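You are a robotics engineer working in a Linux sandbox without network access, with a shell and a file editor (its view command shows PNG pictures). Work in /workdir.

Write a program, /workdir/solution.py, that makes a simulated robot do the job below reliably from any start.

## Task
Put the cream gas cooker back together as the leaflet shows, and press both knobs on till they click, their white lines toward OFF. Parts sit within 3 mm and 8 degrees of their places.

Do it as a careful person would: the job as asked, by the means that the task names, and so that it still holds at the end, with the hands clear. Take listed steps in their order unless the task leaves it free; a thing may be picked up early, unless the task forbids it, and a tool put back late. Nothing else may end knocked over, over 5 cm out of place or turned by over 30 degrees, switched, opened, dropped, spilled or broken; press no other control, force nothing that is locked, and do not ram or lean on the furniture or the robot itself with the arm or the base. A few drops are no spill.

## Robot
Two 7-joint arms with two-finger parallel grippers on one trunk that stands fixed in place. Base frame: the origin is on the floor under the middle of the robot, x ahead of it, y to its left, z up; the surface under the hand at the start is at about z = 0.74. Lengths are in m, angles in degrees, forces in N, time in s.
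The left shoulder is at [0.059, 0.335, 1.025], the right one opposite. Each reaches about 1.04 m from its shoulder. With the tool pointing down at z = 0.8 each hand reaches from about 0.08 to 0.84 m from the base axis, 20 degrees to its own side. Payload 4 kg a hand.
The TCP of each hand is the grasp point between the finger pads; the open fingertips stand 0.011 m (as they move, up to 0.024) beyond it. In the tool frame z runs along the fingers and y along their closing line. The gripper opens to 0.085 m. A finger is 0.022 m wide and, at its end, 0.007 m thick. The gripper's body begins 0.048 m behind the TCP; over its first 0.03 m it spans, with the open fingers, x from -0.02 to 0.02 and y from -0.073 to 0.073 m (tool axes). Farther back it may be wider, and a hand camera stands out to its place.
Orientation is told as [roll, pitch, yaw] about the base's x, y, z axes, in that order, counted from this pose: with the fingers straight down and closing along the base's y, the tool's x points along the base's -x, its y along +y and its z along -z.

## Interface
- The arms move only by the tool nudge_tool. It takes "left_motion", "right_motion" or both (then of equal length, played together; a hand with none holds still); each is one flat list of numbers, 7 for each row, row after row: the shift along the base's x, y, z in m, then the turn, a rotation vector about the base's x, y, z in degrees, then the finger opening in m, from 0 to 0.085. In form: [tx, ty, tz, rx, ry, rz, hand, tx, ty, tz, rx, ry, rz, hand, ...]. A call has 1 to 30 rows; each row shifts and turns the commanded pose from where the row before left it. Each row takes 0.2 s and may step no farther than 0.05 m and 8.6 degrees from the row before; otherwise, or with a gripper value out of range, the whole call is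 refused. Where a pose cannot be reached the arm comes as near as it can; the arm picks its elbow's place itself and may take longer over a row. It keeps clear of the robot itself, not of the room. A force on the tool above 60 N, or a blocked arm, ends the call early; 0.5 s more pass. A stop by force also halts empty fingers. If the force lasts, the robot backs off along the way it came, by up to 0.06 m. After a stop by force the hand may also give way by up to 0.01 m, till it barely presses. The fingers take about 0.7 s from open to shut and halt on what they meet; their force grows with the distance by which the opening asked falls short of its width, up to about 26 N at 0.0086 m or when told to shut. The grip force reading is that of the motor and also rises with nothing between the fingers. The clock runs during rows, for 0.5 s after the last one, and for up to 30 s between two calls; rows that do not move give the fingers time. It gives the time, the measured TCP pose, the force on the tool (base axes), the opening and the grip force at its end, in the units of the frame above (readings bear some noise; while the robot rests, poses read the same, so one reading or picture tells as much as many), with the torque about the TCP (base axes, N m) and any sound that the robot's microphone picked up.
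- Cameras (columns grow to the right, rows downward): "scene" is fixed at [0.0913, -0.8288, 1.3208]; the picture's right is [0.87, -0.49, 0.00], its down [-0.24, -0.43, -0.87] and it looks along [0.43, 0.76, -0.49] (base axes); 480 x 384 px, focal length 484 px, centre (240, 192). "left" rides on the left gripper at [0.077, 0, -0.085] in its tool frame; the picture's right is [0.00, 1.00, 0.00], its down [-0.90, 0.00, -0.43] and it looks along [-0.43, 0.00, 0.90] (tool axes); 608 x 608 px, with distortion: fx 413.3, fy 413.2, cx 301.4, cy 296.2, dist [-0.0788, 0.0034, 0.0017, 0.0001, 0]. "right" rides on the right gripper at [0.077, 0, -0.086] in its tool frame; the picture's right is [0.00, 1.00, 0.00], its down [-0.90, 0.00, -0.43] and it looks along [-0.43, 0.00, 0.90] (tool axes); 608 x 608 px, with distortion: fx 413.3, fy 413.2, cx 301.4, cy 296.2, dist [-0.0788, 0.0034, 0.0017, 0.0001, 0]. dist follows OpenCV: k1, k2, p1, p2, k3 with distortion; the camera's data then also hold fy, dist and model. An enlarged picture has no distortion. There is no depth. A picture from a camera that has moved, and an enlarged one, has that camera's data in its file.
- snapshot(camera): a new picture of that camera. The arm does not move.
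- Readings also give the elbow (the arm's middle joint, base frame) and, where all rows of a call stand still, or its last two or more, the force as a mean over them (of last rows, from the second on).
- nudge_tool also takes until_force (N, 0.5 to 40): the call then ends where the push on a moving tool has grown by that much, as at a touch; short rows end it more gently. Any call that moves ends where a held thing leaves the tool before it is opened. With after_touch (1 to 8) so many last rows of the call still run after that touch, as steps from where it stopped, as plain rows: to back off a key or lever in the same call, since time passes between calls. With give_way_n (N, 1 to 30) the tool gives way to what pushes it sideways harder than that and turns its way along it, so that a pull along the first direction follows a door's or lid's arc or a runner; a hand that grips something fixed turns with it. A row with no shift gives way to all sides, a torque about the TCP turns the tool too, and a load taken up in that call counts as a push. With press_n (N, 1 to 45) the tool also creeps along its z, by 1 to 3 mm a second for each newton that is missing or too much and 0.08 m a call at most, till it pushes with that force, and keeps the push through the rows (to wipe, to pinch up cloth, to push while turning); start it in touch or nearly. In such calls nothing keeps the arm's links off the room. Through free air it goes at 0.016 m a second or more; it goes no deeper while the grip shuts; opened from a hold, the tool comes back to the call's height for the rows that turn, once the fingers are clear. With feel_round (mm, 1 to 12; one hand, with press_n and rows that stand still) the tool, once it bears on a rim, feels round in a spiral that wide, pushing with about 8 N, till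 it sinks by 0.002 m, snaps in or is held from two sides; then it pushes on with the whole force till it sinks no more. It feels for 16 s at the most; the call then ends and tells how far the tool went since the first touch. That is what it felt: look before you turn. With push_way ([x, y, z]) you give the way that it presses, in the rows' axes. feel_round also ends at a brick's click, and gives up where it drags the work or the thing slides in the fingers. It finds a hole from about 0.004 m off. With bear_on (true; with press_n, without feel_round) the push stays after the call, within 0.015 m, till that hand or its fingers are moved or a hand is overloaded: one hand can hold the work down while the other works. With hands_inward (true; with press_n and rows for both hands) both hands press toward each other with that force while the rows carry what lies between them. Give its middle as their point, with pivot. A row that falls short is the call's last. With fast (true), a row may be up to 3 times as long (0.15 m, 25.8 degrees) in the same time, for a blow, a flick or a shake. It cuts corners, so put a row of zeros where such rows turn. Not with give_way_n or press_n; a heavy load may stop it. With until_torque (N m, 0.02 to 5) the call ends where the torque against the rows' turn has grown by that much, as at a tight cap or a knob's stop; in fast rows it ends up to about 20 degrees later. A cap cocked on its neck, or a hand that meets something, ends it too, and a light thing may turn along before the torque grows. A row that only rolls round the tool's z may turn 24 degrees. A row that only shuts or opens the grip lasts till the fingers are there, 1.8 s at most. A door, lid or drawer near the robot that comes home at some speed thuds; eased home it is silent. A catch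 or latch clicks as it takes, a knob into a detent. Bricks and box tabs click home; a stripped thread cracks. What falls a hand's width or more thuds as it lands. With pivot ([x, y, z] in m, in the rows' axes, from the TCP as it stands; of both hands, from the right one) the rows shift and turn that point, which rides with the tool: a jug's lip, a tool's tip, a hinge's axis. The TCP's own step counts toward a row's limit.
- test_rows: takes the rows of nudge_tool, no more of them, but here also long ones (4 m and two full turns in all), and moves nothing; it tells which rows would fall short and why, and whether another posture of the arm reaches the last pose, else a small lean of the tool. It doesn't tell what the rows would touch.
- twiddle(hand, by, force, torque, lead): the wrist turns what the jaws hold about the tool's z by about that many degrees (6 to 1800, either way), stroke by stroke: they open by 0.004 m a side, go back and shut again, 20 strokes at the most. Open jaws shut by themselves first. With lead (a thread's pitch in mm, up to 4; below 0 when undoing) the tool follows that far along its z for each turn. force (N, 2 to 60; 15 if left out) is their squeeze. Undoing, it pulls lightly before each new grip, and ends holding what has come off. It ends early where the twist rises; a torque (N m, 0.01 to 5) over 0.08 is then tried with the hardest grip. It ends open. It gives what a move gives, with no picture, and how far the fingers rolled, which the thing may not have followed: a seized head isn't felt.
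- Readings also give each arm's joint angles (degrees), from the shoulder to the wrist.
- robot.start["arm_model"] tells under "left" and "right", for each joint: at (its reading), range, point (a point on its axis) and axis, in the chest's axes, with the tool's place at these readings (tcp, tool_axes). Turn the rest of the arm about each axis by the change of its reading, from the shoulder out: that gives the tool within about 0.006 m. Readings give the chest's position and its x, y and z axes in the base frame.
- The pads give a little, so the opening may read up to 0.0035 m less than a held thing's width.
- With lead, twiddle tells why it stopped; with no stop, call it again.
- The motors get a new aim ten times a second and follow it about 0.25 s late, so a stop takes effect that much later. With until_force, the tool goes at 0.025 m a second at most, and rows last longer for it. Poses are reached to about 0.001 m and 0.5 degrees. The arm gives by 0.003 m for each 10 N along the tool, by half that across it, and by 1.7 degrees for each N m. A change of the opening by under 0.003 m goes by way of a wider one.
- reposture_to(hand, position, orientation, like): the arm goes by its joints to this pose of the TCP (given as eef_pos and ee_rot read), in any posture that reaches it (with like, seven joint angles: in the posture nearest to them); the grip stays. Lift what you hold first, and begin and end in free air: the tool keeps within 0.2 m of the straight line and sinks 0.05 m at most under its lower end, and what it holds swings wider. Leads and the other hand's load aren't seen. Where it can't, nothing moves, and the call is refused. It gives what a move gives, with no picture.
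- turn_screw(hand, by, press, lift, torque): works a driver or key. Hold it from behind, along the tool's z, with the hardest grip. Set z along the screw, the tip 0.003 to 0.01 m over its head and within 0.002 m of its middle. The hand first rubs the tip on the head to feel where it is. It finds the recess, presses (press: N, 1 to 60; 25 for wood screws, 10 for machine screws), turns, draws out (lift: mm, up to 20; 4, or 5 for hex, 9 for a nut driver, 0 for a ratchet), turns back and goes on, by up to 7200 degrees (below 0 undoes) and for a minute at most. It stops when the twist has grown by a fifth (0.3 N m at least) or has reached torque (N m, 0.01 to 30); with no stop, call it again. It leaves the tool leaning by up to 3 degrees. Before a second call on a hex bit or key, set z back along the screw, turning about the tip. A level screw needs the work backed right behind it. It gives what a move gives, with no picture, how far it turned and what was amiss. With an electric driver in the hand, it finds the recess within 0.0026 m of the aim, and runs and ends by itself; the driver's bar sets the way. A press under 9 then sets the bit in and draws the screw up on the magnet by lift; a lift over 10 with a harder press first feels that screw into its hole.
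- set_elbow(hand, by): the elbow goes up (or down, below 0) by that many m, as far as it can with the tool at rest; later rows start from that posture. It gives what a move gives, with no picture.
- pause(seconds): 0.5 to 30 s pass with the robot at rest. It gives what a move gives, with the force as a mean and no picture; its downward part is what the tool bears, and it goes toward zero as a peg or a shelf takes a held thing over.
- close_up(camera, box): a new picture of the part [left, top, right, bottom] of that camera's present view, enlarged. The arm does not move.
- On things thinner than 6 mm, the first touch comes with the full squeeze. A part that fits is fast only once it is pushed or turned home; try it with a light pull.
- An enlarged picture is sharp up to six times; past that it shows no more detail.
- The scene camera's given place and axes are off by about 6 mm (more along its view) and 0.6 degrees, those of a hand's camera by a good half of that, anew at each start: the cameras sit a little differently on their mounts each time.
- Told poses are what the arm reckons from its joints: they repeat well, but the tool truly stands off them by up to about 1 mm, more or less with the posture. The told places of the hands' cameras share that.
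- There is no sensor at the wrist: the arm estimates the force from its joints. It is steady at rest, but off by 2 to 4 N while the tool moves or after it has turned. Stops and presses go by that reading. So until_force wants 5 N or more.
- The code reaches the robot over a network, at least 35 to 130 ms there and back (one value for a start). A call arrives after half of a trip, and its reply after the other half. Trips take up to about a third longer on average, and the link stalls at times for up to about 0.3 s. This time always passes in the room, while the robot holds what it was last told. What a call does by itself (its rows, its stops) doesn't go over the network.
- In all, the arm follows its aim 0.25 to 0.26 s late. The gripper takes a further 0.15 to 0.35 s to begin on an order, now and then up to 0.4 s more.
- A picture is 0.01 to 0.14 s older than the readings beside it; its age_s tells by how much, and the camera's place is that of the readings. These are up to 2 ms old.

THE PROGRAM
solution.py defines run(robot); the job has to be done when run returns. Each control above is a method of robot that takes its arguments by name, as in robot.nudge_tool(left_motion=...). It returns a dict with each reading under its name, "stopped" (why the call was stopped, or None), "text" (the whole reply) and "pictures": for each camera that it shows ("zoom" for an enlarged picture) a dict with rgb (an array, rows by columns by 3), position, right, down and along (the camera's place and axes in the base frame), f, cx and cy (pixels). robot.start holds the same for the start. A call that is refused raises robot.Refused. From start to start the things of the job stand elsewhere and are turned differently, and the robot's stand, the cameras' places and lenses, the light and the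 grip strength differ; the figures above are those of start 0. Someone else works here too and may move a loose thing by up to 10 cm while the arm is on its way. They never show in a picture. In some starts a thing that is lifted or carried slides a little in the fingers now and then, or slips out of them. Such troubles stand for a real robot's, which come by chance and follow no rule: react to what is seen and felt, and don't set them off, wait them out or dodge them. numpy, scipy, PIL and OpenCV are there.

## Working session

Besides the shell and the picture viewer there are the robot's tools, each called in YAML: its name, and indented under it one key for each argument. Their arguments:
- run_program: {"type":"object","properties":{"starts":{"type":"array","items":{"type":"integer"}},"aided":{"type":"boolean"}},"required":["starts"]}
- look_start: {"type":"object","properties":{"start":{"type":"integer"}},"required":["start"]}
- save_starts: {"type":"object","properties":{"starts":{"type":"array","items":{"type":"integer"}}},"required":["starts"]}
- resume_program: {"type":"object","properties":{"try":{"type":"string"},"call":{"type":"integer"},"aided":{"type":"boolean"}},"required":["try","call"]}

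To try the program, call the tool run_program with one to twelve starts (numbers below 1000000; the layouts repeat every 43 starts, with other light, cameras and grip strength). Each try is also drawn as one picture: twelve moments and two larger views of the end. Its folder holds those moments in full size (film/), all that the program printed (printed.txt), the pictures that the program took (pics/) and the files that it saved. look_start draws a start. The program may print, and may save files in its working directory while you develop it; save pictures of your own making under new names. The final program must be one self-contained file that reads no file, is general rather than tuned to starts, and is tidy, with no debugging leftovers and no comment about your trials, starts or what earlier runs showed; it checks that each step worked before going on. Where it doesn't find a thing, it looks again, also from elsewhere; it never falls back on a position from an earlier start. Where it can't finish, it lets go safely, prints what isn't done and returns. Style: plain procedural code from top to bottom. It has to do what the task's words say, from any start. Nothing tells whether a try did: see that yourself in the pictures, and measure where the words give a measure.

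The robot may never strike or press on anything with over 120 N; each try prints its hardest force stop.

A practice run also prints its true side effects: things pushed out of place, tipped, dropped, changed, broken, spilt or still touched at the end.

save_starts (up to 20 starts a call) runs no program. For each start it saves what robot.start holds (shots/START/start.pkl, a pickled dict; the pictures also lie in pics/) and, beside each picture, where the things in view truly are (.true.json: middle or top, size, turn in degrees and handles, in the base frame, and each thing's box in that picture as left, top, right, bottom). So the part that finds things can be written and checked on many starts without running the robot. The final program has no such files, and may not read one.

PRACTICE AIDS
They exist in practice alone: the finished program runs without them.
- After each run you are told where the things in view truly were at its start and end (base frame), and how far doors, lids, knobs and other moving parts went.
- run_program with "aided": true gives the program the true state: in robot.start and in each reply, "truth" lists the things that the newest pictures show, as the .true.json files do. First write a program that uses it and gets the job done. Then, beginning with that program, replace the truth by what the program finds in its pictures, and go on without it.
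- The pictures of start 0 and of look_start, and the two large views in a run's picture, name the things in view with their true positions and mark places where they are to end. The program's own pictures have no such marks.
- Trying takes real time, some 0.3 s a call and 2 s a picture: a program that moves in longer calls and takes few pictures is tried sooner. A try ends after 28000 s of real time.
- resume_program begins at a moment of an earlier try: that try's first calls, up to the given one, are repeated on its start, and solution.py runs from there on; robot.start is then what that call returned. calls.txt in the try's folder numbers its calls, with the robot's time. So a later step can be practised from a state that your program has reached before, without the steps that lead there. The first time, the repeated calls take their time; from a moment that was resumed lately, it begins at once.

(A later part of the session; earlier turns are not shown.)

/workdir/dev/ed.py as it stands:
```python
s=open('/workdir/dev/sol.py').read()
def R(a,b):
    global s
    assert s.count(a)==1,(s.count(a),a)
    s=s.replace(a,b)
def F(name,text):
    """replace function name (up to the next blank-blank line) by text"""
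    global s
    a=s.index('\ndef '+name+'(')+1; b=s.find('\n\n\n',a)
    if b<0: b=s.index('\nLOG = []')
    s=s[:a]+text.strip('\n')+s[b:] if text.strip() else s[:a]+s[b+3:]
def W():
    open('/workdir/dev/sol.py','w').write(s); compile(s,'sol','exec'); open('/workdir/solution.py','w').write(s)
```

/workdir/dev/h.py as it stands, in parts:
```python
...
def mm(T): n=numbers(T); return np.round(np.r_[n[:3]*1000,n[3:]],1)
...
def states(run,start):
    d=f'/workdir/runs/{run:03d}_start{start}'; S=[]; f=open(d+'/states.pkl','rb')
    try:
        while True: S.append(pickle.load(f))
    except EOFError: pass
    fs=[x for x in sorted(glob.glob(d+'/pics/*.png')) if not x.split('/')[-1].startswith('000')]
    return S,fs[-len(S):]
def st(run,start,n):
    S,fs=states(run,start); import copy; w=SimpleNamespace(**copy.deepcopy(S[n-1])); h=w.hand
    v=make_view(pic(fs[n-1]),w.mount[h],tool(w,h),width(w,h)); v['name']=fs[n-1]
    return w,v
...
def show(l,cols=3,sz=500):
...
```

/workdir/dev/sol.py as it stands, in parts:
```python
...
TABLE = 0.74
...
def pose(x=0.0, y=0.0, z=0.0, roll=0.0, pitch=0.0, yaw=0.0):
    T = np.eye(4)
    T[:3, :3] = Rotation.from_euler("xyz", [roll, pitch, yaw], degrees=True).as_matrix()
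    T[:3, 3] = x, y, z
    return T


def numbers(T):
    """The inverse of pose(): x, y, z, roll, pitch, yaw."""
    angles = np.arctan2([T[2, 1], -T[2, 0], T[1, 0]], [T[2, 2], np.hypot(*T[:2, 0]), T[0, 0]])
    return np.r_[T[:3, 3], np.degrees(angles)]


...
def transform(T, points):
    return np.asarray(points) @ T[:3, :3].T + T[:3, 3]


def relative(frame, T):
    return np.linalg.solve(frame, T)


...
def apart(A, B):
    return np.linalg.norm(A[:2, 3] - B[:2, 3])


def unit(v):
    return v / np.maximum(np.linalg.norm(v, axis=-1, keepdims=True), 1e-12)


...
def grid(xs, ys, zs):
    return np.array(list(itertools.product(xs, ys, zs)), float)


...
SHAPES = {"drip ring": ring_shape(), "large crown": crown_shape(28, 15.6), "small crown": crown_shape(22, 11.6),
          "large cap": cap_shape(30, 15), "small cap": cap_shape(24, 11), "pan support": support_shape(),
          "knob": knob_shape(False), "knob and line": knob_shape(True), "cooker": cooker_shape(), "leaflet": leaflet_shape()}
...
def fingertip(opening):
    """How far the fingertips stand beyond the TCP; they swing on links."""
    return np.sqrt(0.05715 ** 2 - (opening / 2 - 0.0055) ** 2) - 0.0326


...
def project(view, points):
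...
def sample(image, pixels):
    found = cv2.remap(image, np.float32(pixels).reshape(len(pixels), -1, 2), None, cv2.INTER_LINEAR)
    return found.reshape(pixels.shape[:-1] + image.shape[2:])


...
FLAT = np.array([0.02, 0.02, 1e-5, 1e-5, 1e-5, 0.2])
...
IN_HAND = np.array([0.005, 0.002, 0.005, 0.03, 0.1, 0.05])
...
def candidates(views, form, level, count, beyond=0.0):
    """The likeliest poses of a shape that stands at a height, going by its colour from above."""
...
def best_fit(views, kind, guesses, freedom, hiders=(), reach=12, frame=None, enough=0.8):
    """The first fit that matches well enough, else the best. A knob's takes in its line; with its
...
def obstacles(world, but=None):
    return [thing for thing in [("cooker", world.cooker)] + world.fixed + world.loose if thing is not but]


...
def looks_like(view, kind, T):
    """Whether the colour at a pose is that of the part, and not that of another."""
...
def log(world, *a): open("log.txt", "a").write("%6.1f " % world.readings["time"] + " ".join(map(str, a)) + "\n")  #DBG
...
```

run_program:
  starts: [4,8,9,10,11,12,13,14]

```text
start 4: the program ran to its end; ended at 486 s after 238 calls; force stops 0; side effects: none; picture: runs/016_start4/film.png
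truly, at the start (base frame, m): steel drip ring middle [0.427, 0.367, 0.749], turned -174.0 degrees; large brass burner crown middle [0.43, -0.337, 0.75], turned -130.0 degrees; large black burner cap middle [0.409, 0.193, 0.748], turned 62.0 degrees; iron pan support middle [0.605, 0.35, 0.765], turned 103.0 degrees; steel drip ring middle [0.461, -0.181, 0.749], turned -135.0 degrees; small brass burner crown middle [0.494, 0.485, 0.75], turned 69.0 degrees; small black burner cap middle [0.517, -0.316, 0.748], turned -72.0 degrees; iron pan support middle [0.669, -0.217, 0.765], turned -90.0 degrees; green cooker knob middle [0.574, 0.482, 0.751], turned -67.0 degrees; green cooker knob middle [0.63, -0.345, 0.751], turned -28.0 degrees
truly, at the end (base frame, m): steel drip ring middle [0.59, 0.132, 0.804], turned -175.0 degrees; large brass burner crown middle [0.59, 0.133, 0.811], turned -86.0 degrees; large black burner cap middle [0.59, 0.132, 0.822], turned -28.0 degrees; iron pan support middle [0.59, 0.132, 0.82], turned 90.0 degrees; steel drip ring middle [0.59, -0.033, 0.804], turned -60.0 degrees; small brass burner crown middle [0.59, -0.033, 0.811], turned 27.0 degrees; small black burner cap middle [0.59, -0.033, 0.822], turned -43.0 degrees; iron pan support middle [0.589, -0.033, 0.82], turned -90.0 degrees; green cooker knob middle [0.477, 0.133, 0.809], turned -89.0 degrees; green cooker knob middle [0.477, -0.033, 0.809], turned -91.0 degrees

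start 8: the program ran to its end; ended at 450 s after 222 calls; force stops 0; side effects: none; picture: runs/016_start8/film.png
truly, at the start (base frame, m): steel drip ring middle [0.516, 0.263, 0.749], turned 1.0 degrees; large brass burner crown middle [0.796, -0.426, 0.75], turned -4.0 degrees; large black burner cap middle [0.478, 0.436, 0.748], turned 159.0 degrees; iron pan support middle [0.722, 0.296, 0.765], turned -80.0 degrees; steel drip ring middle [0.531, -0.258, 0.749], turned -89.0 degrees; small brass burner crown middle [0.444, 0.132, 0.75], turned -134.0 degrees; small black burner cap middle [0.576, -0.407, 0.748], turned 168.0 degrees; iron pan support middle [0.722, -0.251, 0.765], turned -65.0 degrees; green cooker knob middle [0.663, 0.445, 0.751], turned -34.0 degrees; green cooker knob middle [0.434, -0.443, 0.751], turned -38.0 degrees
truly, at the end (base frame, m): steel drip ring middle [0.64, 0.083, 0.804], turned -59.0 degrees; large brass burner crown middle [0.64, 0.083, 0.811], turned 2.0 degrees; large black burner cap middle [0.64, 0.082, 0.822], turned 138.0 degrees; iron pan support middle [0.641, 0.083, 0.82], turned -90.0 degrees; steel drip ring middle [0.64, -0.083, 0.804], turned -31.0 degrees; small brass burner crown middle [0.64, -0.083, 0.811], turned 175.0 degrees; small black burner cap middle [0.64, -0.083, 0.822], turned -157.0 degrees; iron pan support middle [0.64, -0.083, 0.82], turned 0.0 degrees; green cooker knob middle [0.527, 0.083, 0.809], turned -90.0 degrees; green cooker knob middle [0.527, -0.083, 0.809], turned -88.0 degrees

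start 9: the program ran to its end; ended at 389 s after 196 calls; force stops 0; side effects: none; picture: runs/016_start9/film.png
truly, at the start (base frame, m): steel drip ring middle [0.46, 0.22, 0.749], turned -24.0 degrees; large brass burner crown middle [0.535, -0.357, 0.75], turned -114.0 degrees; large black burner cap middle [0.659, 0.434, 0.748], turned 38.0 degrees; iron pan support middle [0.673, 0.287, 0.765], turned 173.0 degrees; steel drip ring middle [0.47, -0.241, 0.749], turned 86.0 degrees; small brass burner crown middle [0.538, 0.406, 0.75], turned 106.0 degrees; small black burner cap middle [0.64, -0.408, 0.748], turned 74.0 degrees; iron pan support middle [0.686, -0.272, 0.765], turned -92.0 degrees; green cooker knob middle [0.427, 0.333, 0.751], turned -32.0 degrees; green cooker knob middle [0.809, -0.435, 0.751], turned -137.0 degrees
truly, at the end (base frame, m): steel drip ring middle [0.639, 0.082, 0.804], turned -98.0 degrees; large brass burner crown middle [0.64, 0.082, 0.811], turned -80.0 degrees; large black burner cap middle [0.639, 0.082, 0.822], turned 10.0 degrees; iron pan support middle [0.639, 0.083, 0.82], turned 180.0 degrees; steel drip ring middle [0.64, -0.083, 0.804], turned 161.0 degrees; small brass burner crown middle [0.64, -0.083, 0.811], turned 63.0 degrees; small black burner cap middle [0.64, -0.083, 0.822], turned 105.0 degrees; iron pan support middle [0.64, -0.083, 0.82], turned -90.0 degrees; green cooker knob middle [0.527, 0.083, 0.809], turned -90.0 degrees; green cooker knob middle [0.527, -0.083, 0.809], turned -89.0 degrees

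start 10: the program ran to its end; ended at 447 s after 219 calls; force stops 0; side effects: none; picture: runs/016_start10/film.png
truly, at the start (base frame, m): steel drip ring middle [0.413, 0.284, 0.749], turned 165.0 degrees; large brass burner crown middle [0.339, -0.351, 0.75], turned -175.0 degrees; large black burner cap middle [0.455, 0.429, 0.748], turned -140.0 degrees; iron pan support middle [0.588, 0.329, 0.765], turned -88.0 degrees; steel drip ring middle [0.348, -0.201, 0.749], turned 149.0 degrees; small brass burner crown middle [0.317, 0.467, 0.75], turned 26.0 degrees; small black burner cap middle [0.436, -0.383, 0.748], turned -97.0 degrees; iron pan support middle [0.58, -0.22, 0.765], turned -85.0 degrees; green cooker knob middle [0.722, 0.366, 0.751], turned -110.0 degrees; green cooker knob middle [0.535, -0.391, 0.751], turned -3.0 degrees
truly, at the end (base frame, m): steel drip ring middle [0.491, 0.133, 0.804], turned 154.0 degrees; large brass burner crown middle [0.491, 0.133, 0.811], turned -31.0 degrees; large black burner cap middle [0.491, 0.133, 0.822], turned -178.0 degrees; iron pan support middle [0.49, 0.132, 0.82], turned -90.0 degrees; steel drip ring middle [0.491, -0.033, 0.804], turned 153.0 degrees; small brass burner crown middle [0.49, -0.033, 0.811], turned -102.0 degrees; small black burner cap middle [0.491, -0.033, 0.822], turned -62.0 degrees; iron pan support middle [0.491, -0.034, 0.82], turned -90.0 degrees; green cooker knob middle [0.377, 0.133, 0.809], turned -90.0 degrees; green cooker knob middle [0.377, -0.033, 0.809], turned -90.0 degrees

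start 11: the program ran to its end; ended at 405 s after 198 calls; force stops 0; side effects: none; picture: runs/016_start11/film.png
truly, at the start (base frame, m): steel drip ring middle [0.422, 0.261, 0.749], turned 13.0 degrees; large brass burner crown middle [0.487, -0.382, 0.75], turned 38.0 degrees; large black burner cap middle [0.594, 0.408, 0.748], turned -158.0 degrees; iron pan support middle [0.598, 0.257, 0.765], turned -83.0 degrees; steel drip ring middle [0.458, -0.23, 0.749], turned 172.0 degrees; small brass burner crown middle [0.508, 0.405, 0.75], turned -17.0 degrees; small black burner cap middle [0.567, -0.413, 0.748], turned -89.0 degrees; iron pan support middle [0.64, -0.285, 0.765], turned -87.0 degrees; green cooker knob middle [0.742, 0.327, 0.751], turned 122.0 degrees; green cooker knob middle [0.762, -0.366, 0.751], turned 81.0 degrees; cooker leaflet middle [0.899, 0.038, 0.873], turned -94.0 degrees
truly, at the end (base frame, m): steel drip ring middle [0.59, 0.083, 0.804], turned 38.0 degrees; large brass burner crown middle [0.59, 0.083, 0.811], turned 76.0 degrees; large black burner cap middle [0.59, 0.082, 0.822], turned 175.0 degrees; iron pan support middle [0.59, 0.083, 0.82], turned -90.0 degrees; steel drip ring middle [0.591, -0.083, 0.804], turned 164.0 degrees; small brass burner crown middle [0.59, -0.083, 0.811], turned -87.0 degrees; small black burner cap middle [0.59, -0.084, 0.822], turned -58.0 degrees; iron pan support middle [0.59, -0.083, 0.82], turned -90.0 degrees; green cooker knob middle [0.477, 0.083, 0.809], turned -91.0 degrees; green cooker knob middle [0.477, -0.083, 0.809], turned -90.0 degrees

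start 12: the program ran to its end; ended at 708 s after 308 calls; force stops 0; side effects: none; picture: runs/016_start12/film.png
truly, at the start (base frame, m): steel drip ring middle [0.552, 0.24, 0.749], turned -67.0 degrees; large brass burner crown middle [0.576, -0.417, 0.75], turned 176.0 degrees; large black burner cap middle [0.633, 0.442, 0.748], turned -106.0 degrees; iron pan support middle [0.759, 0.257, 0.765], turned -106.0 degrees; steel drip ring middle [0.536, -0.245, 0.749], turned -118.0 degrees; small brass burner crown middle [0.549, 0.382, 0.75], turned 157.0 degrees; small black burner cap middle [0.676, -0.418, 0.748], turned 171.0 degrees; iron pan support middle [0.726, -0.264, 0.765], turned -23.0 degrees; green cooker knob middle [0.815, 0.4, 0.751], turned 0.0 degrees; green cooker knob middle [0.763, -0.436, 0.751], turned 40.0 degrees
truly, at the end (base frame, m): steel drip ring middle [0.69, 0.083, 0.804], turned -117.0 degrees; large brass burner crown middle [0.524, 0.262, 0.75], turned -32.0 degrees; large black burner cap middle [0.69, 0.083, 0.821], turned -136.0 degrees; iron pan support middle [0.69, 0.083, 0.82], turned -180.0 degrees; steel drip ring middle [0.69, -0.083, 0.804], turned -57.0 degrees; small brass burner crown middle [0.69, -0.083, 0.811], turned 81.0 degrees; small black burner cap middle [0.69, -0.083, 0.822], turned -160.0 degrees; iron pan support middle [0.69, -0.083, 0.82], turned 0.0 degrees; green cooker knob middle [0.577, 0.083, 0.809], turned -90.0 degrees; green cooker knob middle [0.577, -0.083, 0.809], turned -90.0 degrees

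start 13: the program ran to its end; ended at 423 s after 202 calls; force stops 0; side effects: none; picture: runs/016_start13/film.png
truly, at the start (base frame, m): steel drip ring middle [0.345, 0.28, 0.749], turned -99.0 degrees; large brass burner crown middle [0.319, -0.368, 0.75], turned -64.0 degrees; large black burner cap middle [0.399, 0.431, 0.748], turned 138.0 degrees; iron pan support middle [0.55, 0.311, 0.765], turned -79.0 degrees; steel drip ring middle [0.322, -0.212, 0.749], turned 180.0 degrees; small brass burner crown middle [0.308, 0.107, 0.75], turned -146.0 degrees; small black burner cap middle [0.485, -0.385, 0.748], turned -97.0 degrees; iron pan support middle [0.562, -0.253, 0.765], turned -79.0 degrees; green cooker knob middle [0.313, 0.402, 0.751], turned -19.0 degrees; green cooker knob middle [0.436, -0.29, 0.751], turned 51.0 degrees; cooker leaflet middle [0.779, -0.051, 0.873], turned -95.0 degrees
truly, at the end (base frame, m): steel drip ring middle [0.49, 0.133, 0.804], turned -107.0 degrees; large brass burner crown middle [0.49, 0.133, 0.811], turned 92.0 degrees; large black burner cap middle [0.49, 0.133, 0.822], turned 97.0 degrees; iron pan support middle [0.49, 0.132, 0.82], turned -90.0 degrees; steel drip ring middle [0.491, -0.033, 0.804], turned -177.0 degrees; small brass burner crown middle [0.49, -0.033, 0.811], turned 154.0 degrees; small black burner cap middle [0.49, -0.033, 0.822], turned -67.0 degrees; iron pan support middle [0.49, -0.033, 0.82], turned -90.0 degrees; green cooker knob middle [0.377, 0.133, 0.809], turned -90.0 degrees; green cooker knob middle [0.377, -0.033, 0.809], turned -90.0 degrees

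start 14: the program ran to its end; ended at 416 s after 196 calls; force stops 0; side effects: none; picture: runs/016_start14/film.png
truly, at the start (base frame, m): steel drip ring middle [0.458, 0.292, 0.749], turned 113.0 degrees; large brass burner crown middle [0.848, -0.213, 0.75], turned -27.0 degrees; large black burner cap middle [0.475, 0.472, 0.748], turned -106.0 degrees; iron pan support middle [0.654, 0.314, 0.765], turned -79.0 degrees; steel drip ring middle [0.438, -0.276, 0.749], turned -169.0 degrees; small brass burner crown middle [0.396, 0.434, 0.75], turned -100.0 degrees; small black burner cap middle [0.549, -0.325, 0.748], turned 172.0 degrees; iron pan support middle [0.683, -0.216, 0.765], turned -104.0 degrees; green cooker knob middle [0.586, 0.468, 0.751], turned 96.0 degrees; green cooker knob middle [0.445, -0.384, 0.751], turned 52.0 degrees
truly, at the end (base frame, m): steel drip ring middle [0.59, 0.133, 0.804], turned 102.0 degrees; large brass burner crown middle [0.59, 0.133, 0.811], turned 64.0 degrees; large black burner cap middle [0.59, 0.133, 0.822], turned -127.0 degrees; iron pan support middle [0.591, 0.133, 0.82], turned -90.0 degrees; steel drip ring middle [0.59, -0.032, 0.804], turned 163.0 degrees; small brass burner crown middle [0.59, -0.033, 0.811], turned -136.0 degrees; small black burner cap middle [0.591, -0.033, 0.822], turned -158.0 degrees; iron pan support middle [0.59, -0.033, 0.82], turned -90.0 degrees; green cooker knob middle [0.477, 0.133, 0.809], turned -90.0 degrees; green cooker knob middle [0.477, -0.033, 0.809], turned -89.0 degrees
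```

```bash
cd /workdir/dev; python3 sm.py 16 16
```

```text
== 016_start8 plans 11 pics 58 search 10 
 125.3   HELD drip ring [0.7 -1.5 -6.1 -1.8 -0.3 -0.2] 0.68 0.75
 261.2   HELD small cap [-0.1 0.3 -3.0 -5.2 0.4 0] 0.82 0.67
 394.7   PRESS [529.9 -81.9 825.1 -0.4 -15.7 -159.0] [-2.0, -1.6, 4.1] ['snap']
 412.9   GONE knob [662.2 444.2 740 0 0 55.2]
 418.1   NEW knob [592.8 396.0 740 0 0 68.7]
== 016_start4 plans 12 pics 61 search 11 
 122.9   HELD drip ring [0.2 -0.9 -3.7 -2.2 -0.6 -0.2] 0.78 0.7
 294.8   | stopped in row 7 (left hand): the held thing left the tool; the commanded pose is now the measured one [409.6 192.6 878.5 0 0.2 179.7]
 304.9   NEW large cap [406.6 208.7 740 0 0 0]
 355.6   | stopped in row 7 (left hand): the held thing left the tool; the commanded pose is now the measured one [596.4 388.8 920.2 -0.1 12.0 102.7]
 361.2   NEW pan support [601.8 350.5 740 0 0 12.9]
== 016_start10 plans 12 pics 55 search 5 
 211.9   GONE small cap [436.4 -383.4 740 0 0 0]
 211.9   NEW small cap [491.0 -351.3 740 0 0 -0.8]
 288.5   | stopped in row 7 (left hand): the held thing left the tool; the commanded pose is now the measured one [587.9 366.7 925.1 -0.1 11.8 92.1]
 293.8   NEW pan support [591.3 339.4 740 0 0 -13.6]
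== 016_start13 plans 10 pics 51 search 5 
 283.0   GONE pan support [548.0 315.5 740 0 0 10.8]
 283.0   NEW pan support [548.9 310.5 740 0 0 10.7]
== 016_start14 plans 10 pics 48 search 2 
== 016_start12 plans 20 pics 90 search 19 
 151.1   GONE large cap [633.4 442.8 740 0 0 -0.1]
 205.0   HELD large crown [-1.0 -0.3 -6.7 -0.1 -0.7 0.1] 0.81 0.85
 253.2 !! stray large cap [447.7 -54.0 796.6 1.3 2.9 -2.9] 3 0.28 1.0
 261.9 !! stray large cap [421.4 -250.8 844.7 -176.0 85.8 123.8] 94 0.36 1.0
 278.9 !! stray large cap [692.8 85.3 799.9 9.4 -3.8 0] 10 0.63 0.59
 286.4 !! stray large cap [689.7 84.1 815.2 -171.9 -5.7 0.9] 170 0.52 0.55
 286.4 PLAN large cap [689.7 84.1 815.2 -171.9 -5.7 0.9] 10 False
 286.4 PLAN large cap [689.7 84.1 815.2 -171.9 -5.7 0.9] 10 False
 286.4 PLAN large cap [689.7 84.1 815.2 -171.9 -5.7 0.9] 10 False
 286.4 PLAN large cap [689.7 84.1 815.2 -171.9 -5.7 0.9] 10 False
 286.4 PLAN large cap [689.7 84.1 815.2 -171.9 -5.7 0.9] 10 False
 286.4 PLAN large cap [689.7 84.1 815.2 -171.9 -5.7 0.9] 10 False
 286.4 PLAN large cap [689.7 84.1 815.2 -171.9 -5.7 0.9] 10 False
 286.4 PLAN large cap [689.7 84.1 815.2 -171.9 -5.7 0.9] 10 False
 299.9 !! stray large cap [448.9 56.1 796.4 -1.5 0.9 0.1] 2 0.31 1.0
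 308.1 !! stray large cap [429.6 66.2 799.3 -2.1 7.6 -3.8] 8 0.35 1.0
 319.3 !! stray large cap [689.0 80.2 796.9 -13.2 1.2 -1.6] 13 0.6 0.57
 326.8 !! stray large cap [688.6 81.1 796.8 -11.1 1.8 -4.8] 11 0.45 0.79
 342.6 !! stray large cap [428.8 -64.0 798.2 2.1 8.5 -1.2] 9 0.35 1.0
 353.7 !! stray large cap [692.4 84.7 800.4 5.3 -7.4 -1.2] 9 0.61 0.97
 361.2 !! stray large cap [691.0 83.8 802.8 -0.1 -7.4 0.3] 7 0.59 0.97
 373.7   GONE large cap [691.0 83.8 802.8 -0.1 -7.4 0.3]
 386.1 !! stray large cap [449.9 55.9 797.8 -1.6 1.2 5.1] 2 0.3 1.0
 394.5 !! stray large cap [430.3 66.6 797.0 -0.1 3.0 0.4] 3 0.32 1.0
 405.8 !! stray large cap [688.6 80.7 796.9 -10.5 2.9 0] 11 0.65 0.55
 413.3 !! stray large cap [688.9 83.3 796.9 -3.6 2.6 -1.1] 4 0.48 0.67
 429.1 !! stray large cap [429.1 -64.1 799.6 1.2 7.4 -10.3] 7 0.32 1.0
 439.3 !! stray large cap [691.9 84.1 801.6 4.2 -6.7 -2.0] 8 0.63 0.95
 447.6 !! stray large cap [691.1 83.7 802.7 -1.9 -7.5 -3.4] 8 0.5 1.0
 469.9 !! stray large cap [692.7 85.0 800.4 9.9 -3.1 0] 10 0.64 0.67
 477.4 !! stray large cap [691.4 83.8 817.4 -177.5 12.7 0.6] 167 0.57 0.57
 477.4 PLAN large cap [691.4 83.8 817.4 -177.5 12.7 0.6] 4.54 False left [684.0 83.5 827.2 3.2 -45.2 -3.2] [540.8 292.1 779.4 0 32.0 50]
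 502.6   HELD large cap [-1.1 1.0 -2.5 0.1 25.0 0.5] 0.46 0.74
 518.1   NEW large cap [633.4 442.8 740 0 0 -0.2]
 683.8   HELD knob [4.7 -1.0 -4.2 -0.3 -6.0 1.2] 0.83 0.78
 690.3   DOWN [-0.1 0.2 5.0 -0.2 0.2 -0.1] [-0.8, 1.5, -0.7] True []
 700.6   PRESS [572.1 86.5 827.7 -0.6 24.2 140.9] [0.1, 1.4, 4.7] ['snap']
== 016_start11 plans 10 pics 48 search 2 
== 016_start9 plans 10 pics 48 search 2 
```

```bash
cd /workdir/dev; grep "pic\|loc large cap \[63" ../runs/016_start12/log.txt | grep -B1 "loc large" | grep -v "^--" | cut -c1-90 | paste - - | head -30; cat > t8.py <<'E'
from h import *
sol.log=lambda *a:0
ims=[];T=pose(.6334,.4428,.74)
for n in range(7,72):
    w,v=st(16,12,n); u=project(v,T[:3,3])
    if sample(v['free'],u[None])[0]>0 and unit(v["pose"][:3, 3] - T[:3, 3])[2]>.7:
        r=best_fit([v],'large cap',[T],FLAT); print(n,round(r[1],2),round(r[2],2),looks_like(v,'large cap',T),[round(apart(T,c)*1000) for c in candidates([v],SHAPES['large cap'],TABLE,6)]); ims.append((16,12,n,T[:3,3],150))
show(ims[:10],5,300)
E
python3 t8.py
```

```text
  56.7   pic 8 left 0.0853	  56.7     loc large cap [633.4 442.8 740.0 -0.0 -0.0 -0.1] 0.99 1.0 True
 518.1   pic 69 left 0.0853	 518.1     loc large cap [633.4 442.8 740.0 -0.0 0.0 -0.2] 0.97 1.0 True
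 522.5   pic 70 left 0.0783	 522.5     loc large cap [633.5 442.9 740.0 -0.0 -0.0 0.7] 0.91 1.0 True
 527.2   pic 71 left 0.0783	 527.2     loc large cap [633.8 442.8 740.0 -0.0 -0.0 -0.8] 0.83 1.0 True
8 0.99 1.0 True [103, 302, 380, 8, 277, 256]
19 0.58 0.87 True [9, 137, 164, 103, 19, 29]
69 0.97 1.0 True [6, 284, 471, 175, 294, 455]
70 0.91 1.0 True [8, 217, 33, 28, 20, 34]
71 0.83 1.0 True [41, 31, 46, 17, 124, 129]
```

View /workdir/dev/t.png

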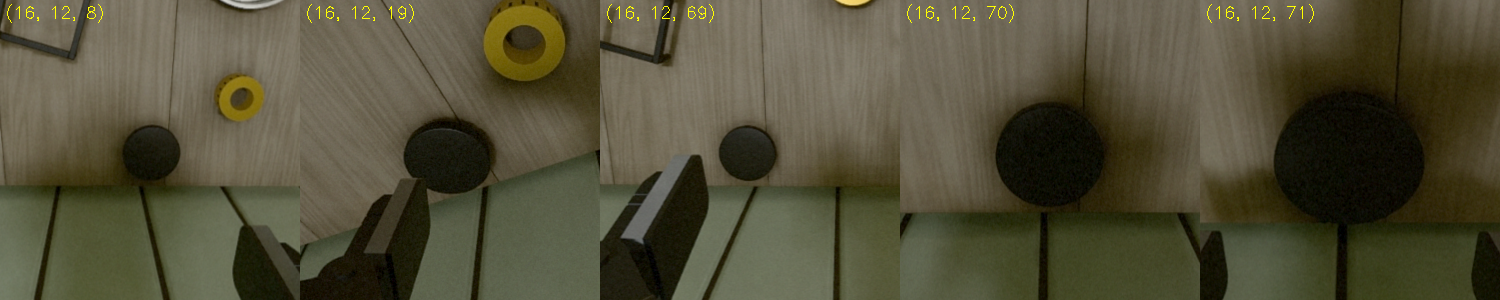

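```bash
cd /workdir/dev; cat > t8.py <<'E'
from h import *
for r,s,ns in ((16,12,(69,70,71)),(15,4,(40,41))):
  vs=[st(r,s,n)[1] for n in ns]; yc=st(r,s,ns[0])[0].cooker[1,3]
  out=[]
  for y in np.arange(.46,.62,.005):
    P=grid(np.arange(.3,1,.001),[y+yc],np.arange(.745,.8,.005)); a=[sample(v['dark'],project(v,P)) for v in vs]; f=[sample(v['free'],project(v,P))>.99 for v in vs]
    m=f[0]&f[1]; out.append((round(np.corrcoef(a[0][m],a[1][m])[0,1],2),round(y,3)))
  print(sorted(out)[-4:])
w,v=st(16,12,40)
for n in range(30,60):
    w,v=st(16,12,n); print(n,looks_like(v,'large cap',pose(.6928,.0853,.7999,9.4,-3.8)),end=' ')
print([looks_like(st(13,3,n)[1],'knob',pose(.6222,.3625,.7559,89.9,-61.5,119.9)) for n in (54,56,57)],[looks_like(st(15,4,n)[1],'large cap',pose(.574,.1317,.821)) for n in (40,41,42)])
E
python3 t8.py; grep -v "  at \|  pic\|loc " ../runs/016_start12/log.txt | tail -14 | cut -c1-190;  grep -v "  at " ../runs/016_start8/log.txt | sed -n 14,60p | cut -c1-150
```

```text
[(np.float64(0.34), np.float64(0.505)), (np.float64(0.5), np.float64(0.46)), (np.float64(0.6), np.float64(0.61)), (np.float64(nan), np.float64(0.615))]
[(np.float64(nan), np.float64(0.6)), (np.float64(nan), np.float64(0.605)), (np.float64(nan), np.float64(0.61)), (np.float64(nan), np.float64(0.615))]
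30 False 31 False 32 False 33 False 34 False 35 True 36 True 37 True 38 True 39 False 40 True 41 False 42 True 43 True 44 True 45 False 46 False 47 True 48 True 49 True 50 True 51 True 52 False 53 True 54 False 55 True 56 True 57 True 58 False 59 False [True, True, True] [np.True_, np.True_, np.True_]
 648.2   HOB [0.7 -0.7 0.4 -0.1 0.1 -0.2] 0.9 0.15
 648.2   SEATED? knob [-0.0 0.2 -0.1 0.0 -0.0 -0.2] 0.82 1.0
 648.2 PLAN knob [814.7 400.5 740.0 -0.0 -0.0 90.8] 1.31 True left [811.0 396.0 770.0 -0.0 22.0 -129.2] [572.6 86.5 828.0 0.0 22.0 139.9]
 675.7   GRIP knob [-0.2 -0.2 0.0 -0.1 0.0 0.1] 0.0319 33.9 [-0.7, 0.9, -0.6]
 683.8   HELD knob [4.7 -1.0 -4.2 -0.3 -6.0 1.2] 0.83 0.78
 683.8   HOB [0.4 0.5 -0.1 -0.1 0.1 0.2] 0.92 0.1
 690.3   DOWN [-0.1 0.2 5.0 -0.2 0.2 -0.1] [-0.8, 1.5, -0.7] True []
 693.0   HELD knob [0.7 -1.0 -0.1 0.2 -2.6 0.6] 0.91 0.79
 693.0   HOB [0.0 0.8 0.2 -0.0 0.1 0.2] 0.89 0.19
 699.7   DOWN [0.1 -0.3 0.6 -0.2 -0.4 0.0] [0.2, -0.4, 2.4] False []
 700.6   | heard: snap
 700.6   PRESS [572.1 86.5 827.7 -0.6 24.2 140.9] [0.1, 1.4, 4.7] ['snap']
 704.1   HOB [0.3 0.6 0.4 -0.0 0.1 0.2] 0.86 0.16
 704.1   SEATED? knob [-0.1 0.0 -0.2 0.0 0.0 -0.3] 0.89 1.0
  41.2 CAL right [ 1.8 -2.7 -0.3] [-0.09 -0.24  0.19] [ 6.39e-01  2.00e-04 -2.04e-02] 0.22
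  41.2 LEAFLET ['[333.4 102.6 -55.0 0.0 -0.0 -3.0]']
  41.2 SEARCH ['drip ring', 'small crown', 'large crown', 'small cap', 'large cap', 'pan support', 'knob']
  45.3   pic 7 right 0.0852
  45.3     loc drip ring [529.4 -257.0 740.0 0.0 0.0 2.1] 0.99 1.0 True
  45.3     loc large crown [795.2 -424.7 740.0 0.0 0.0 1.7] 0.9 1.0 True
  45.3     loc small cap [574.8 -405.6 740.0 0.0 -0.0 -1.1] 1.0 1.0 True
  45.3     loc pan support [721.1 -250.6 740.0 -0.0 0.0 24.5] 0.92 0.78 True
  45.3     loc knob [432.6 -441.8 740.0 -0.0 0.0 55.2] 0.85 1.0 True
  45.3   NEW small cap [574.8 -405.6 740.0 0.0 -0.0 -1.1]
  45.3   NEW drip ring [529.4 -257.0 740.0 0.0 0.0 2.1]
  45.3   NEW pan support [721.1 -250.6 740.0 -0.0 0.0 24.5]
  45.3   NEW large crown [795.2 -424.7 740.0 0.0 0.0 1.7]
  45.3   NEW knob [432.6 -441.8 740.0 -0.0 0.0 55.2]
  45.3 SEARCH ['drip ring', 'small crown', 'large cap', 'pan support', 'knob']
  53.4   pic 8 left 0.0852
  53.4     loc drip ring [514.8 262.9 740.0 -0.0 0.0 4.0] 0.97 1.0 True
  53.4     loc large cap [476.2 435.8 740.0 -0.0 -0.0 -0.7] 1.0 1.0 True
  53.4     loc pan support [720.5 295.6 740.0 -0.0 0.0 9.9] 0.92 1.0 True
  53.4     loc knob [662.2 444.7 740.0 0.0 -0.0 55.7] 0.99 1.0 True
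  53.4   NEW large cap [476.2 435.8 740.0 -0.0 -0.0 -0.7]
  53.4   NEW knob [662.2 444.7 740.0 0.0 -0.0 55.7]
  53.4   NEW drip ring [514.8 262.9 740.0 -0.0 0.0 4.0]
  53.4   NEW pan support [720.5 295.6 740.0 -0.0 0.0 9.9]
  53.4 SEARCH ['small crown']
  62.9   pic 9 right 0.0852
  62.9     loc small cap [576.3 -405.8 740.0 0.0 -0.0 -1.5] 0.95 1.0 True
  62.9     loc pan support [721.8 -250.5 740.0 0.0 0.0 24.6] 0.94 1.0 True
  62.9     loc large crown [796.1 -425.4 740.0 0.0 0.0 2.7] 0.8 1.0 True
  62.9 SEARCH ['small crown']
  68.9   pic 10 right 0.0852
  68.9     loc small cap [574.6 -405.5 740.0 0.0 -0.0 -1.9] 1.0 1.0 True
  68.9     loc drip ring [530.4 -257.1 740.0 0.0 0.0 2.1] 1.0 1.0 True
  68.9     loc knob [432.9 -442.0 740.0 -0.0 0.0 55.1] 0.92 1.0 True
  68.9 SEARCH ['small crown']
  72.3   pic 11 right 0.0852
  72.3     loc small cap [574.3 -404.4 740.0 0.0 0.0 -2.6] 0.88 1.0 True
  72.3     loc drip ring [530.1 -257.8 740.0 -0.0 0.0 1.0] 0.72 1.0 True
  72.3     loc drip ring [530.1 -257.8 740.0 -0.0 0.0 0.6] 0.72 1.0 True
  72.3 SEARCH ['small crown']
  77.1   pic 12 right 0.0852
  77.1     loc small cap [575.9 -405.1 740.0 0.0 -0.0 -2.7] 0.95 1.0 True
  77.1     loc drip ring [530.8 -257.3 740.0 -0.0 0.0 1.3] 0.73 1.0 True
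  77.1     loc pan support [721.5 -250.8 740.0 0.0 0.0 24.7] 0.94 0.88 True
  77.1     loc large crown [795.4 -424.6 740.0 0.0 0.0 3.6] 0.95 0.85 True
  77.1     loc drip ring [530.8 -257.3 740.0 -0.0 0.0 0.2] 0.73 1.0 True
  77.1 SEARCH ['small crown']
numpy/lib/_function_base_impl.py:571: RuntimeWarning: Mean of empty slice.
  avg = a.mean(axis, **keepdims_kw)
numpy/_core/_methods.py:136: RuntimeWarning: invalid value encountered in divide
  ret = um.true_divide(
numpy/lib/_function_base_impl.py:3057: RuntimeWarning: Degrees of freedom <= 0 for slice
  c = cov(x, y, rowvar, dtype=dtype)
numpy/lib/_function_base_impl.py:2914: RuntimeWarning: divide by zero encountered in divide
  c *= np.true_divide(1, fact)
numpy/lib/_function_base_impl.py:2914: RuntimeWarning: invalid value encountered in multiply
  c *= np.true_divide(1, fact)
```

```bash
cd /workdir/dev; python3 - <<'E'
from ed import *
R("IN_HAND = np.array([0.005, 0.002, 0.005, 0.03, 0.1, 0.05])","IN_HAND = np.array([0.0015, 0.0015, 0.004, 0.03, 0.03, 0.05])")
F('see_in_hand','''
def see_in_hand(world, view, kind, held):
    """Where the part now is in the hand; it may have slid or swung between the fingers."""
    grip = pose(*transform(view["hand"], (0, 0, 0.008 - fingertip(SHAPES[kind]["width"]))), yaw=numbers(view["hand"])[5])
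    guesses = [grip @ pose(0, 0, -drop, *swing) @ relative(grip, view["hand"] @ held)
               for swing in [(0, 0), (-5, 0), (5, 0), (0, -8), (0, 8), (0, -18), (0, 18)] for drop in (0, 0.005)]
    T, match, shown = best_fit([view], kind, guesses, IN_HAND, reach=16, frame=grip)
    log(world, "  HELD", kind, mm(relative(grip, T @ np.linalg.inv(view["hand"] @ held) @ grip)), round(match, 2), round(shown, 2))  #DBG
    return relative(view["hand"], T) if match > 0.45 else held
''')
F('looks_like','''
def looks_like(view, kind, T):
    """Whether the colour at a pose is that of the part, and not that of another."""
    form = SHAPES[kind]
    inside, outside = (project(view, transform(T, form[side])) for side in ("inside", "outside"))
    inside, outside = (pixels[sample(view["free"], pixels) > 0.5] for pixels in (inside, outside))
    if min(len(inside), len(outside)) < 8:
        return False
    own, brass, green = (np.median(sample(view[colour], inside)) for colour in (form["colour"], "brass", "green"))
    return (own > np.percentile(sample(view[form["colour"]], outside), 35) + 0.2
            and (form["colour"] != "dark" or (brass < 0.3 and green < 1.2)))
''')
R('''    view["free"] = np.float32(cv2.erode(free, np.ones((11, 11)), borderValue=0))
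''','''    view["free"] = np.float32(cv2.erode(free, np.ones((11, 11)), borderValue=0))
    for colour in ("dark", "brass", "green", "sharp", "pale"):
        view[colour] -= np.median(view[colour][free > 0])
''')
R('''            pixels, colour = project(view, plane), view[form["colour"]]
            colour = np.clip(colour - np.median(colour[view["free"] > 0]), -0.8, 1.2)
''','''            pixels, colour = project(view, plane), np.clip(view[form["colour"]], -0.8, 1.2)
''')
W()
E
cat > t9.py <<'E'
from h import *
import collections
sol.log=lambda *a:0
D=collections.defaultdict(list)
for r,ss in ((15,(2,3,4,7)),(16,(4,8,9,10,11,13,14))):
  for s in ss:
    for n in range(8,len(states(r,s)[0]),2):
        w,v=st(r,s,n)
        for tag,L in (('l',w.loose),('f',w.fixed[1:5] if len(w.fixed)==5 else [])):
          for k,T in L:
            f=SHAPES[k]; u=project(v,transform(T,f['inside'])); u=u[sample(v['free'],u)>.5]
            if len(u)>30 and unit(v["pose"][:3, 3] - T[:3, 3])[2]>.7:
                hiders = [t for t in obstacles(w) if np.linalg.norm(t[1][:3, 3] - T[:3, 3]) > 0.015]
                _,m,sh=best_fit([v],k,[T],FLAT,hiders)
                if sh>.75: D[k+tag].append([np.median(sample(v[c],u)) for c in('dark','brass','green')]+[m,looks_like(v,k,T)])
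for k in sorted(D): print(k,len(D[k]),*np.percentile(np.array(D[k],float),[0,5,50,95,100],axis=0).T)
E
python3 t9.py
```

```text
drip ringf 11 [0.34 0.35 0.66 1.12 1.12] [-0.15 -0.15 -0.13 -0.04 -0.03] [-0.08 -0.04  0.04  0.07  0.07] [0.64 0.66 0.78 0.89 0.92] [1. 1. 1. 1. 1.]
drip ringl 35 [-1.16 -1.12 -0.48  0.15  0.21] [-0.22 -0.18 -0.03  0.14  0.2 ] [-0.    0.04  0.2   0.28  0.31] [0.19 0.7  0.89 1.   1.  ] [0. 1. 1. 1. 1.]
knobl 51 [0.1  0.43 0.73 1.51 1.57] [-1.13 -1.08 -0.88 -0.53 -0.31] [0.84 1.38 3.35 3.98 4.11] [0.79 0.83 0.94 0.99 1.  ] [1. 1. 1. 1. 1.]
large capl 13 [0.99 1.14 1.73 2.12 2.12] [-0.88 -0.84 -0.57 -0.13  0.38] [-0.21 -0.01  0.24  0.34  0.39] [0.07 0.48 0.97 1.   1.  ] [0.  0.6 1.  1.  1. ]
large crownl 17 [-0.66 -0.17  0.18  0.66  0.85] [0.95 1.11 1.44 1.66 1.69] [-0.43 -0.42 -0.38 -0.3  -0.29] [0.9  0.9  0.92 0.95 0.95] [1. 1. 1. 1. 1.]
pan supportl 29 [0.89 0.91 1.09 2.11 2.16] [-0.6  -0.6  -0.52 -0.4  -0.39] [-0.16 -0.1   0.16  0.37  0.41] [0.55 0.78 0.89 0.97 0.98] [1. 1. 1. 1. 1.]
small capl 23 [0.48 0.74 1.51 1.8  1.83] [-0.78 -0.7  -0.52 -0.4   0.01] [-0.11 -0.03  0.03  0.35  0.38] [0.05 0.68 0.97 1.   1.  ] [0. 1. 1. 1. 1.]
small crownf 11 [1.03 1.21 2.08 2.34 2.39] [-0.72 -0.69 -0.55  1.28  1.3 ] [-0.57 -0.55 -0.26  0.13  0.21] [0.02 0.07 0.27 0.74 0.84] [0. 0. 0. 1. 1.]
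small crownl 15 [-0.21 -0.18  0.57  0.78  0.82] [1.17 1.18 1.46 1.68 1.7 ] [-0.54 -0.54 -0.33 -0.25 -0.24] [0.82 0.86 0.91 0.95 0.96] [1. 1. 1. 1. 1.]
```

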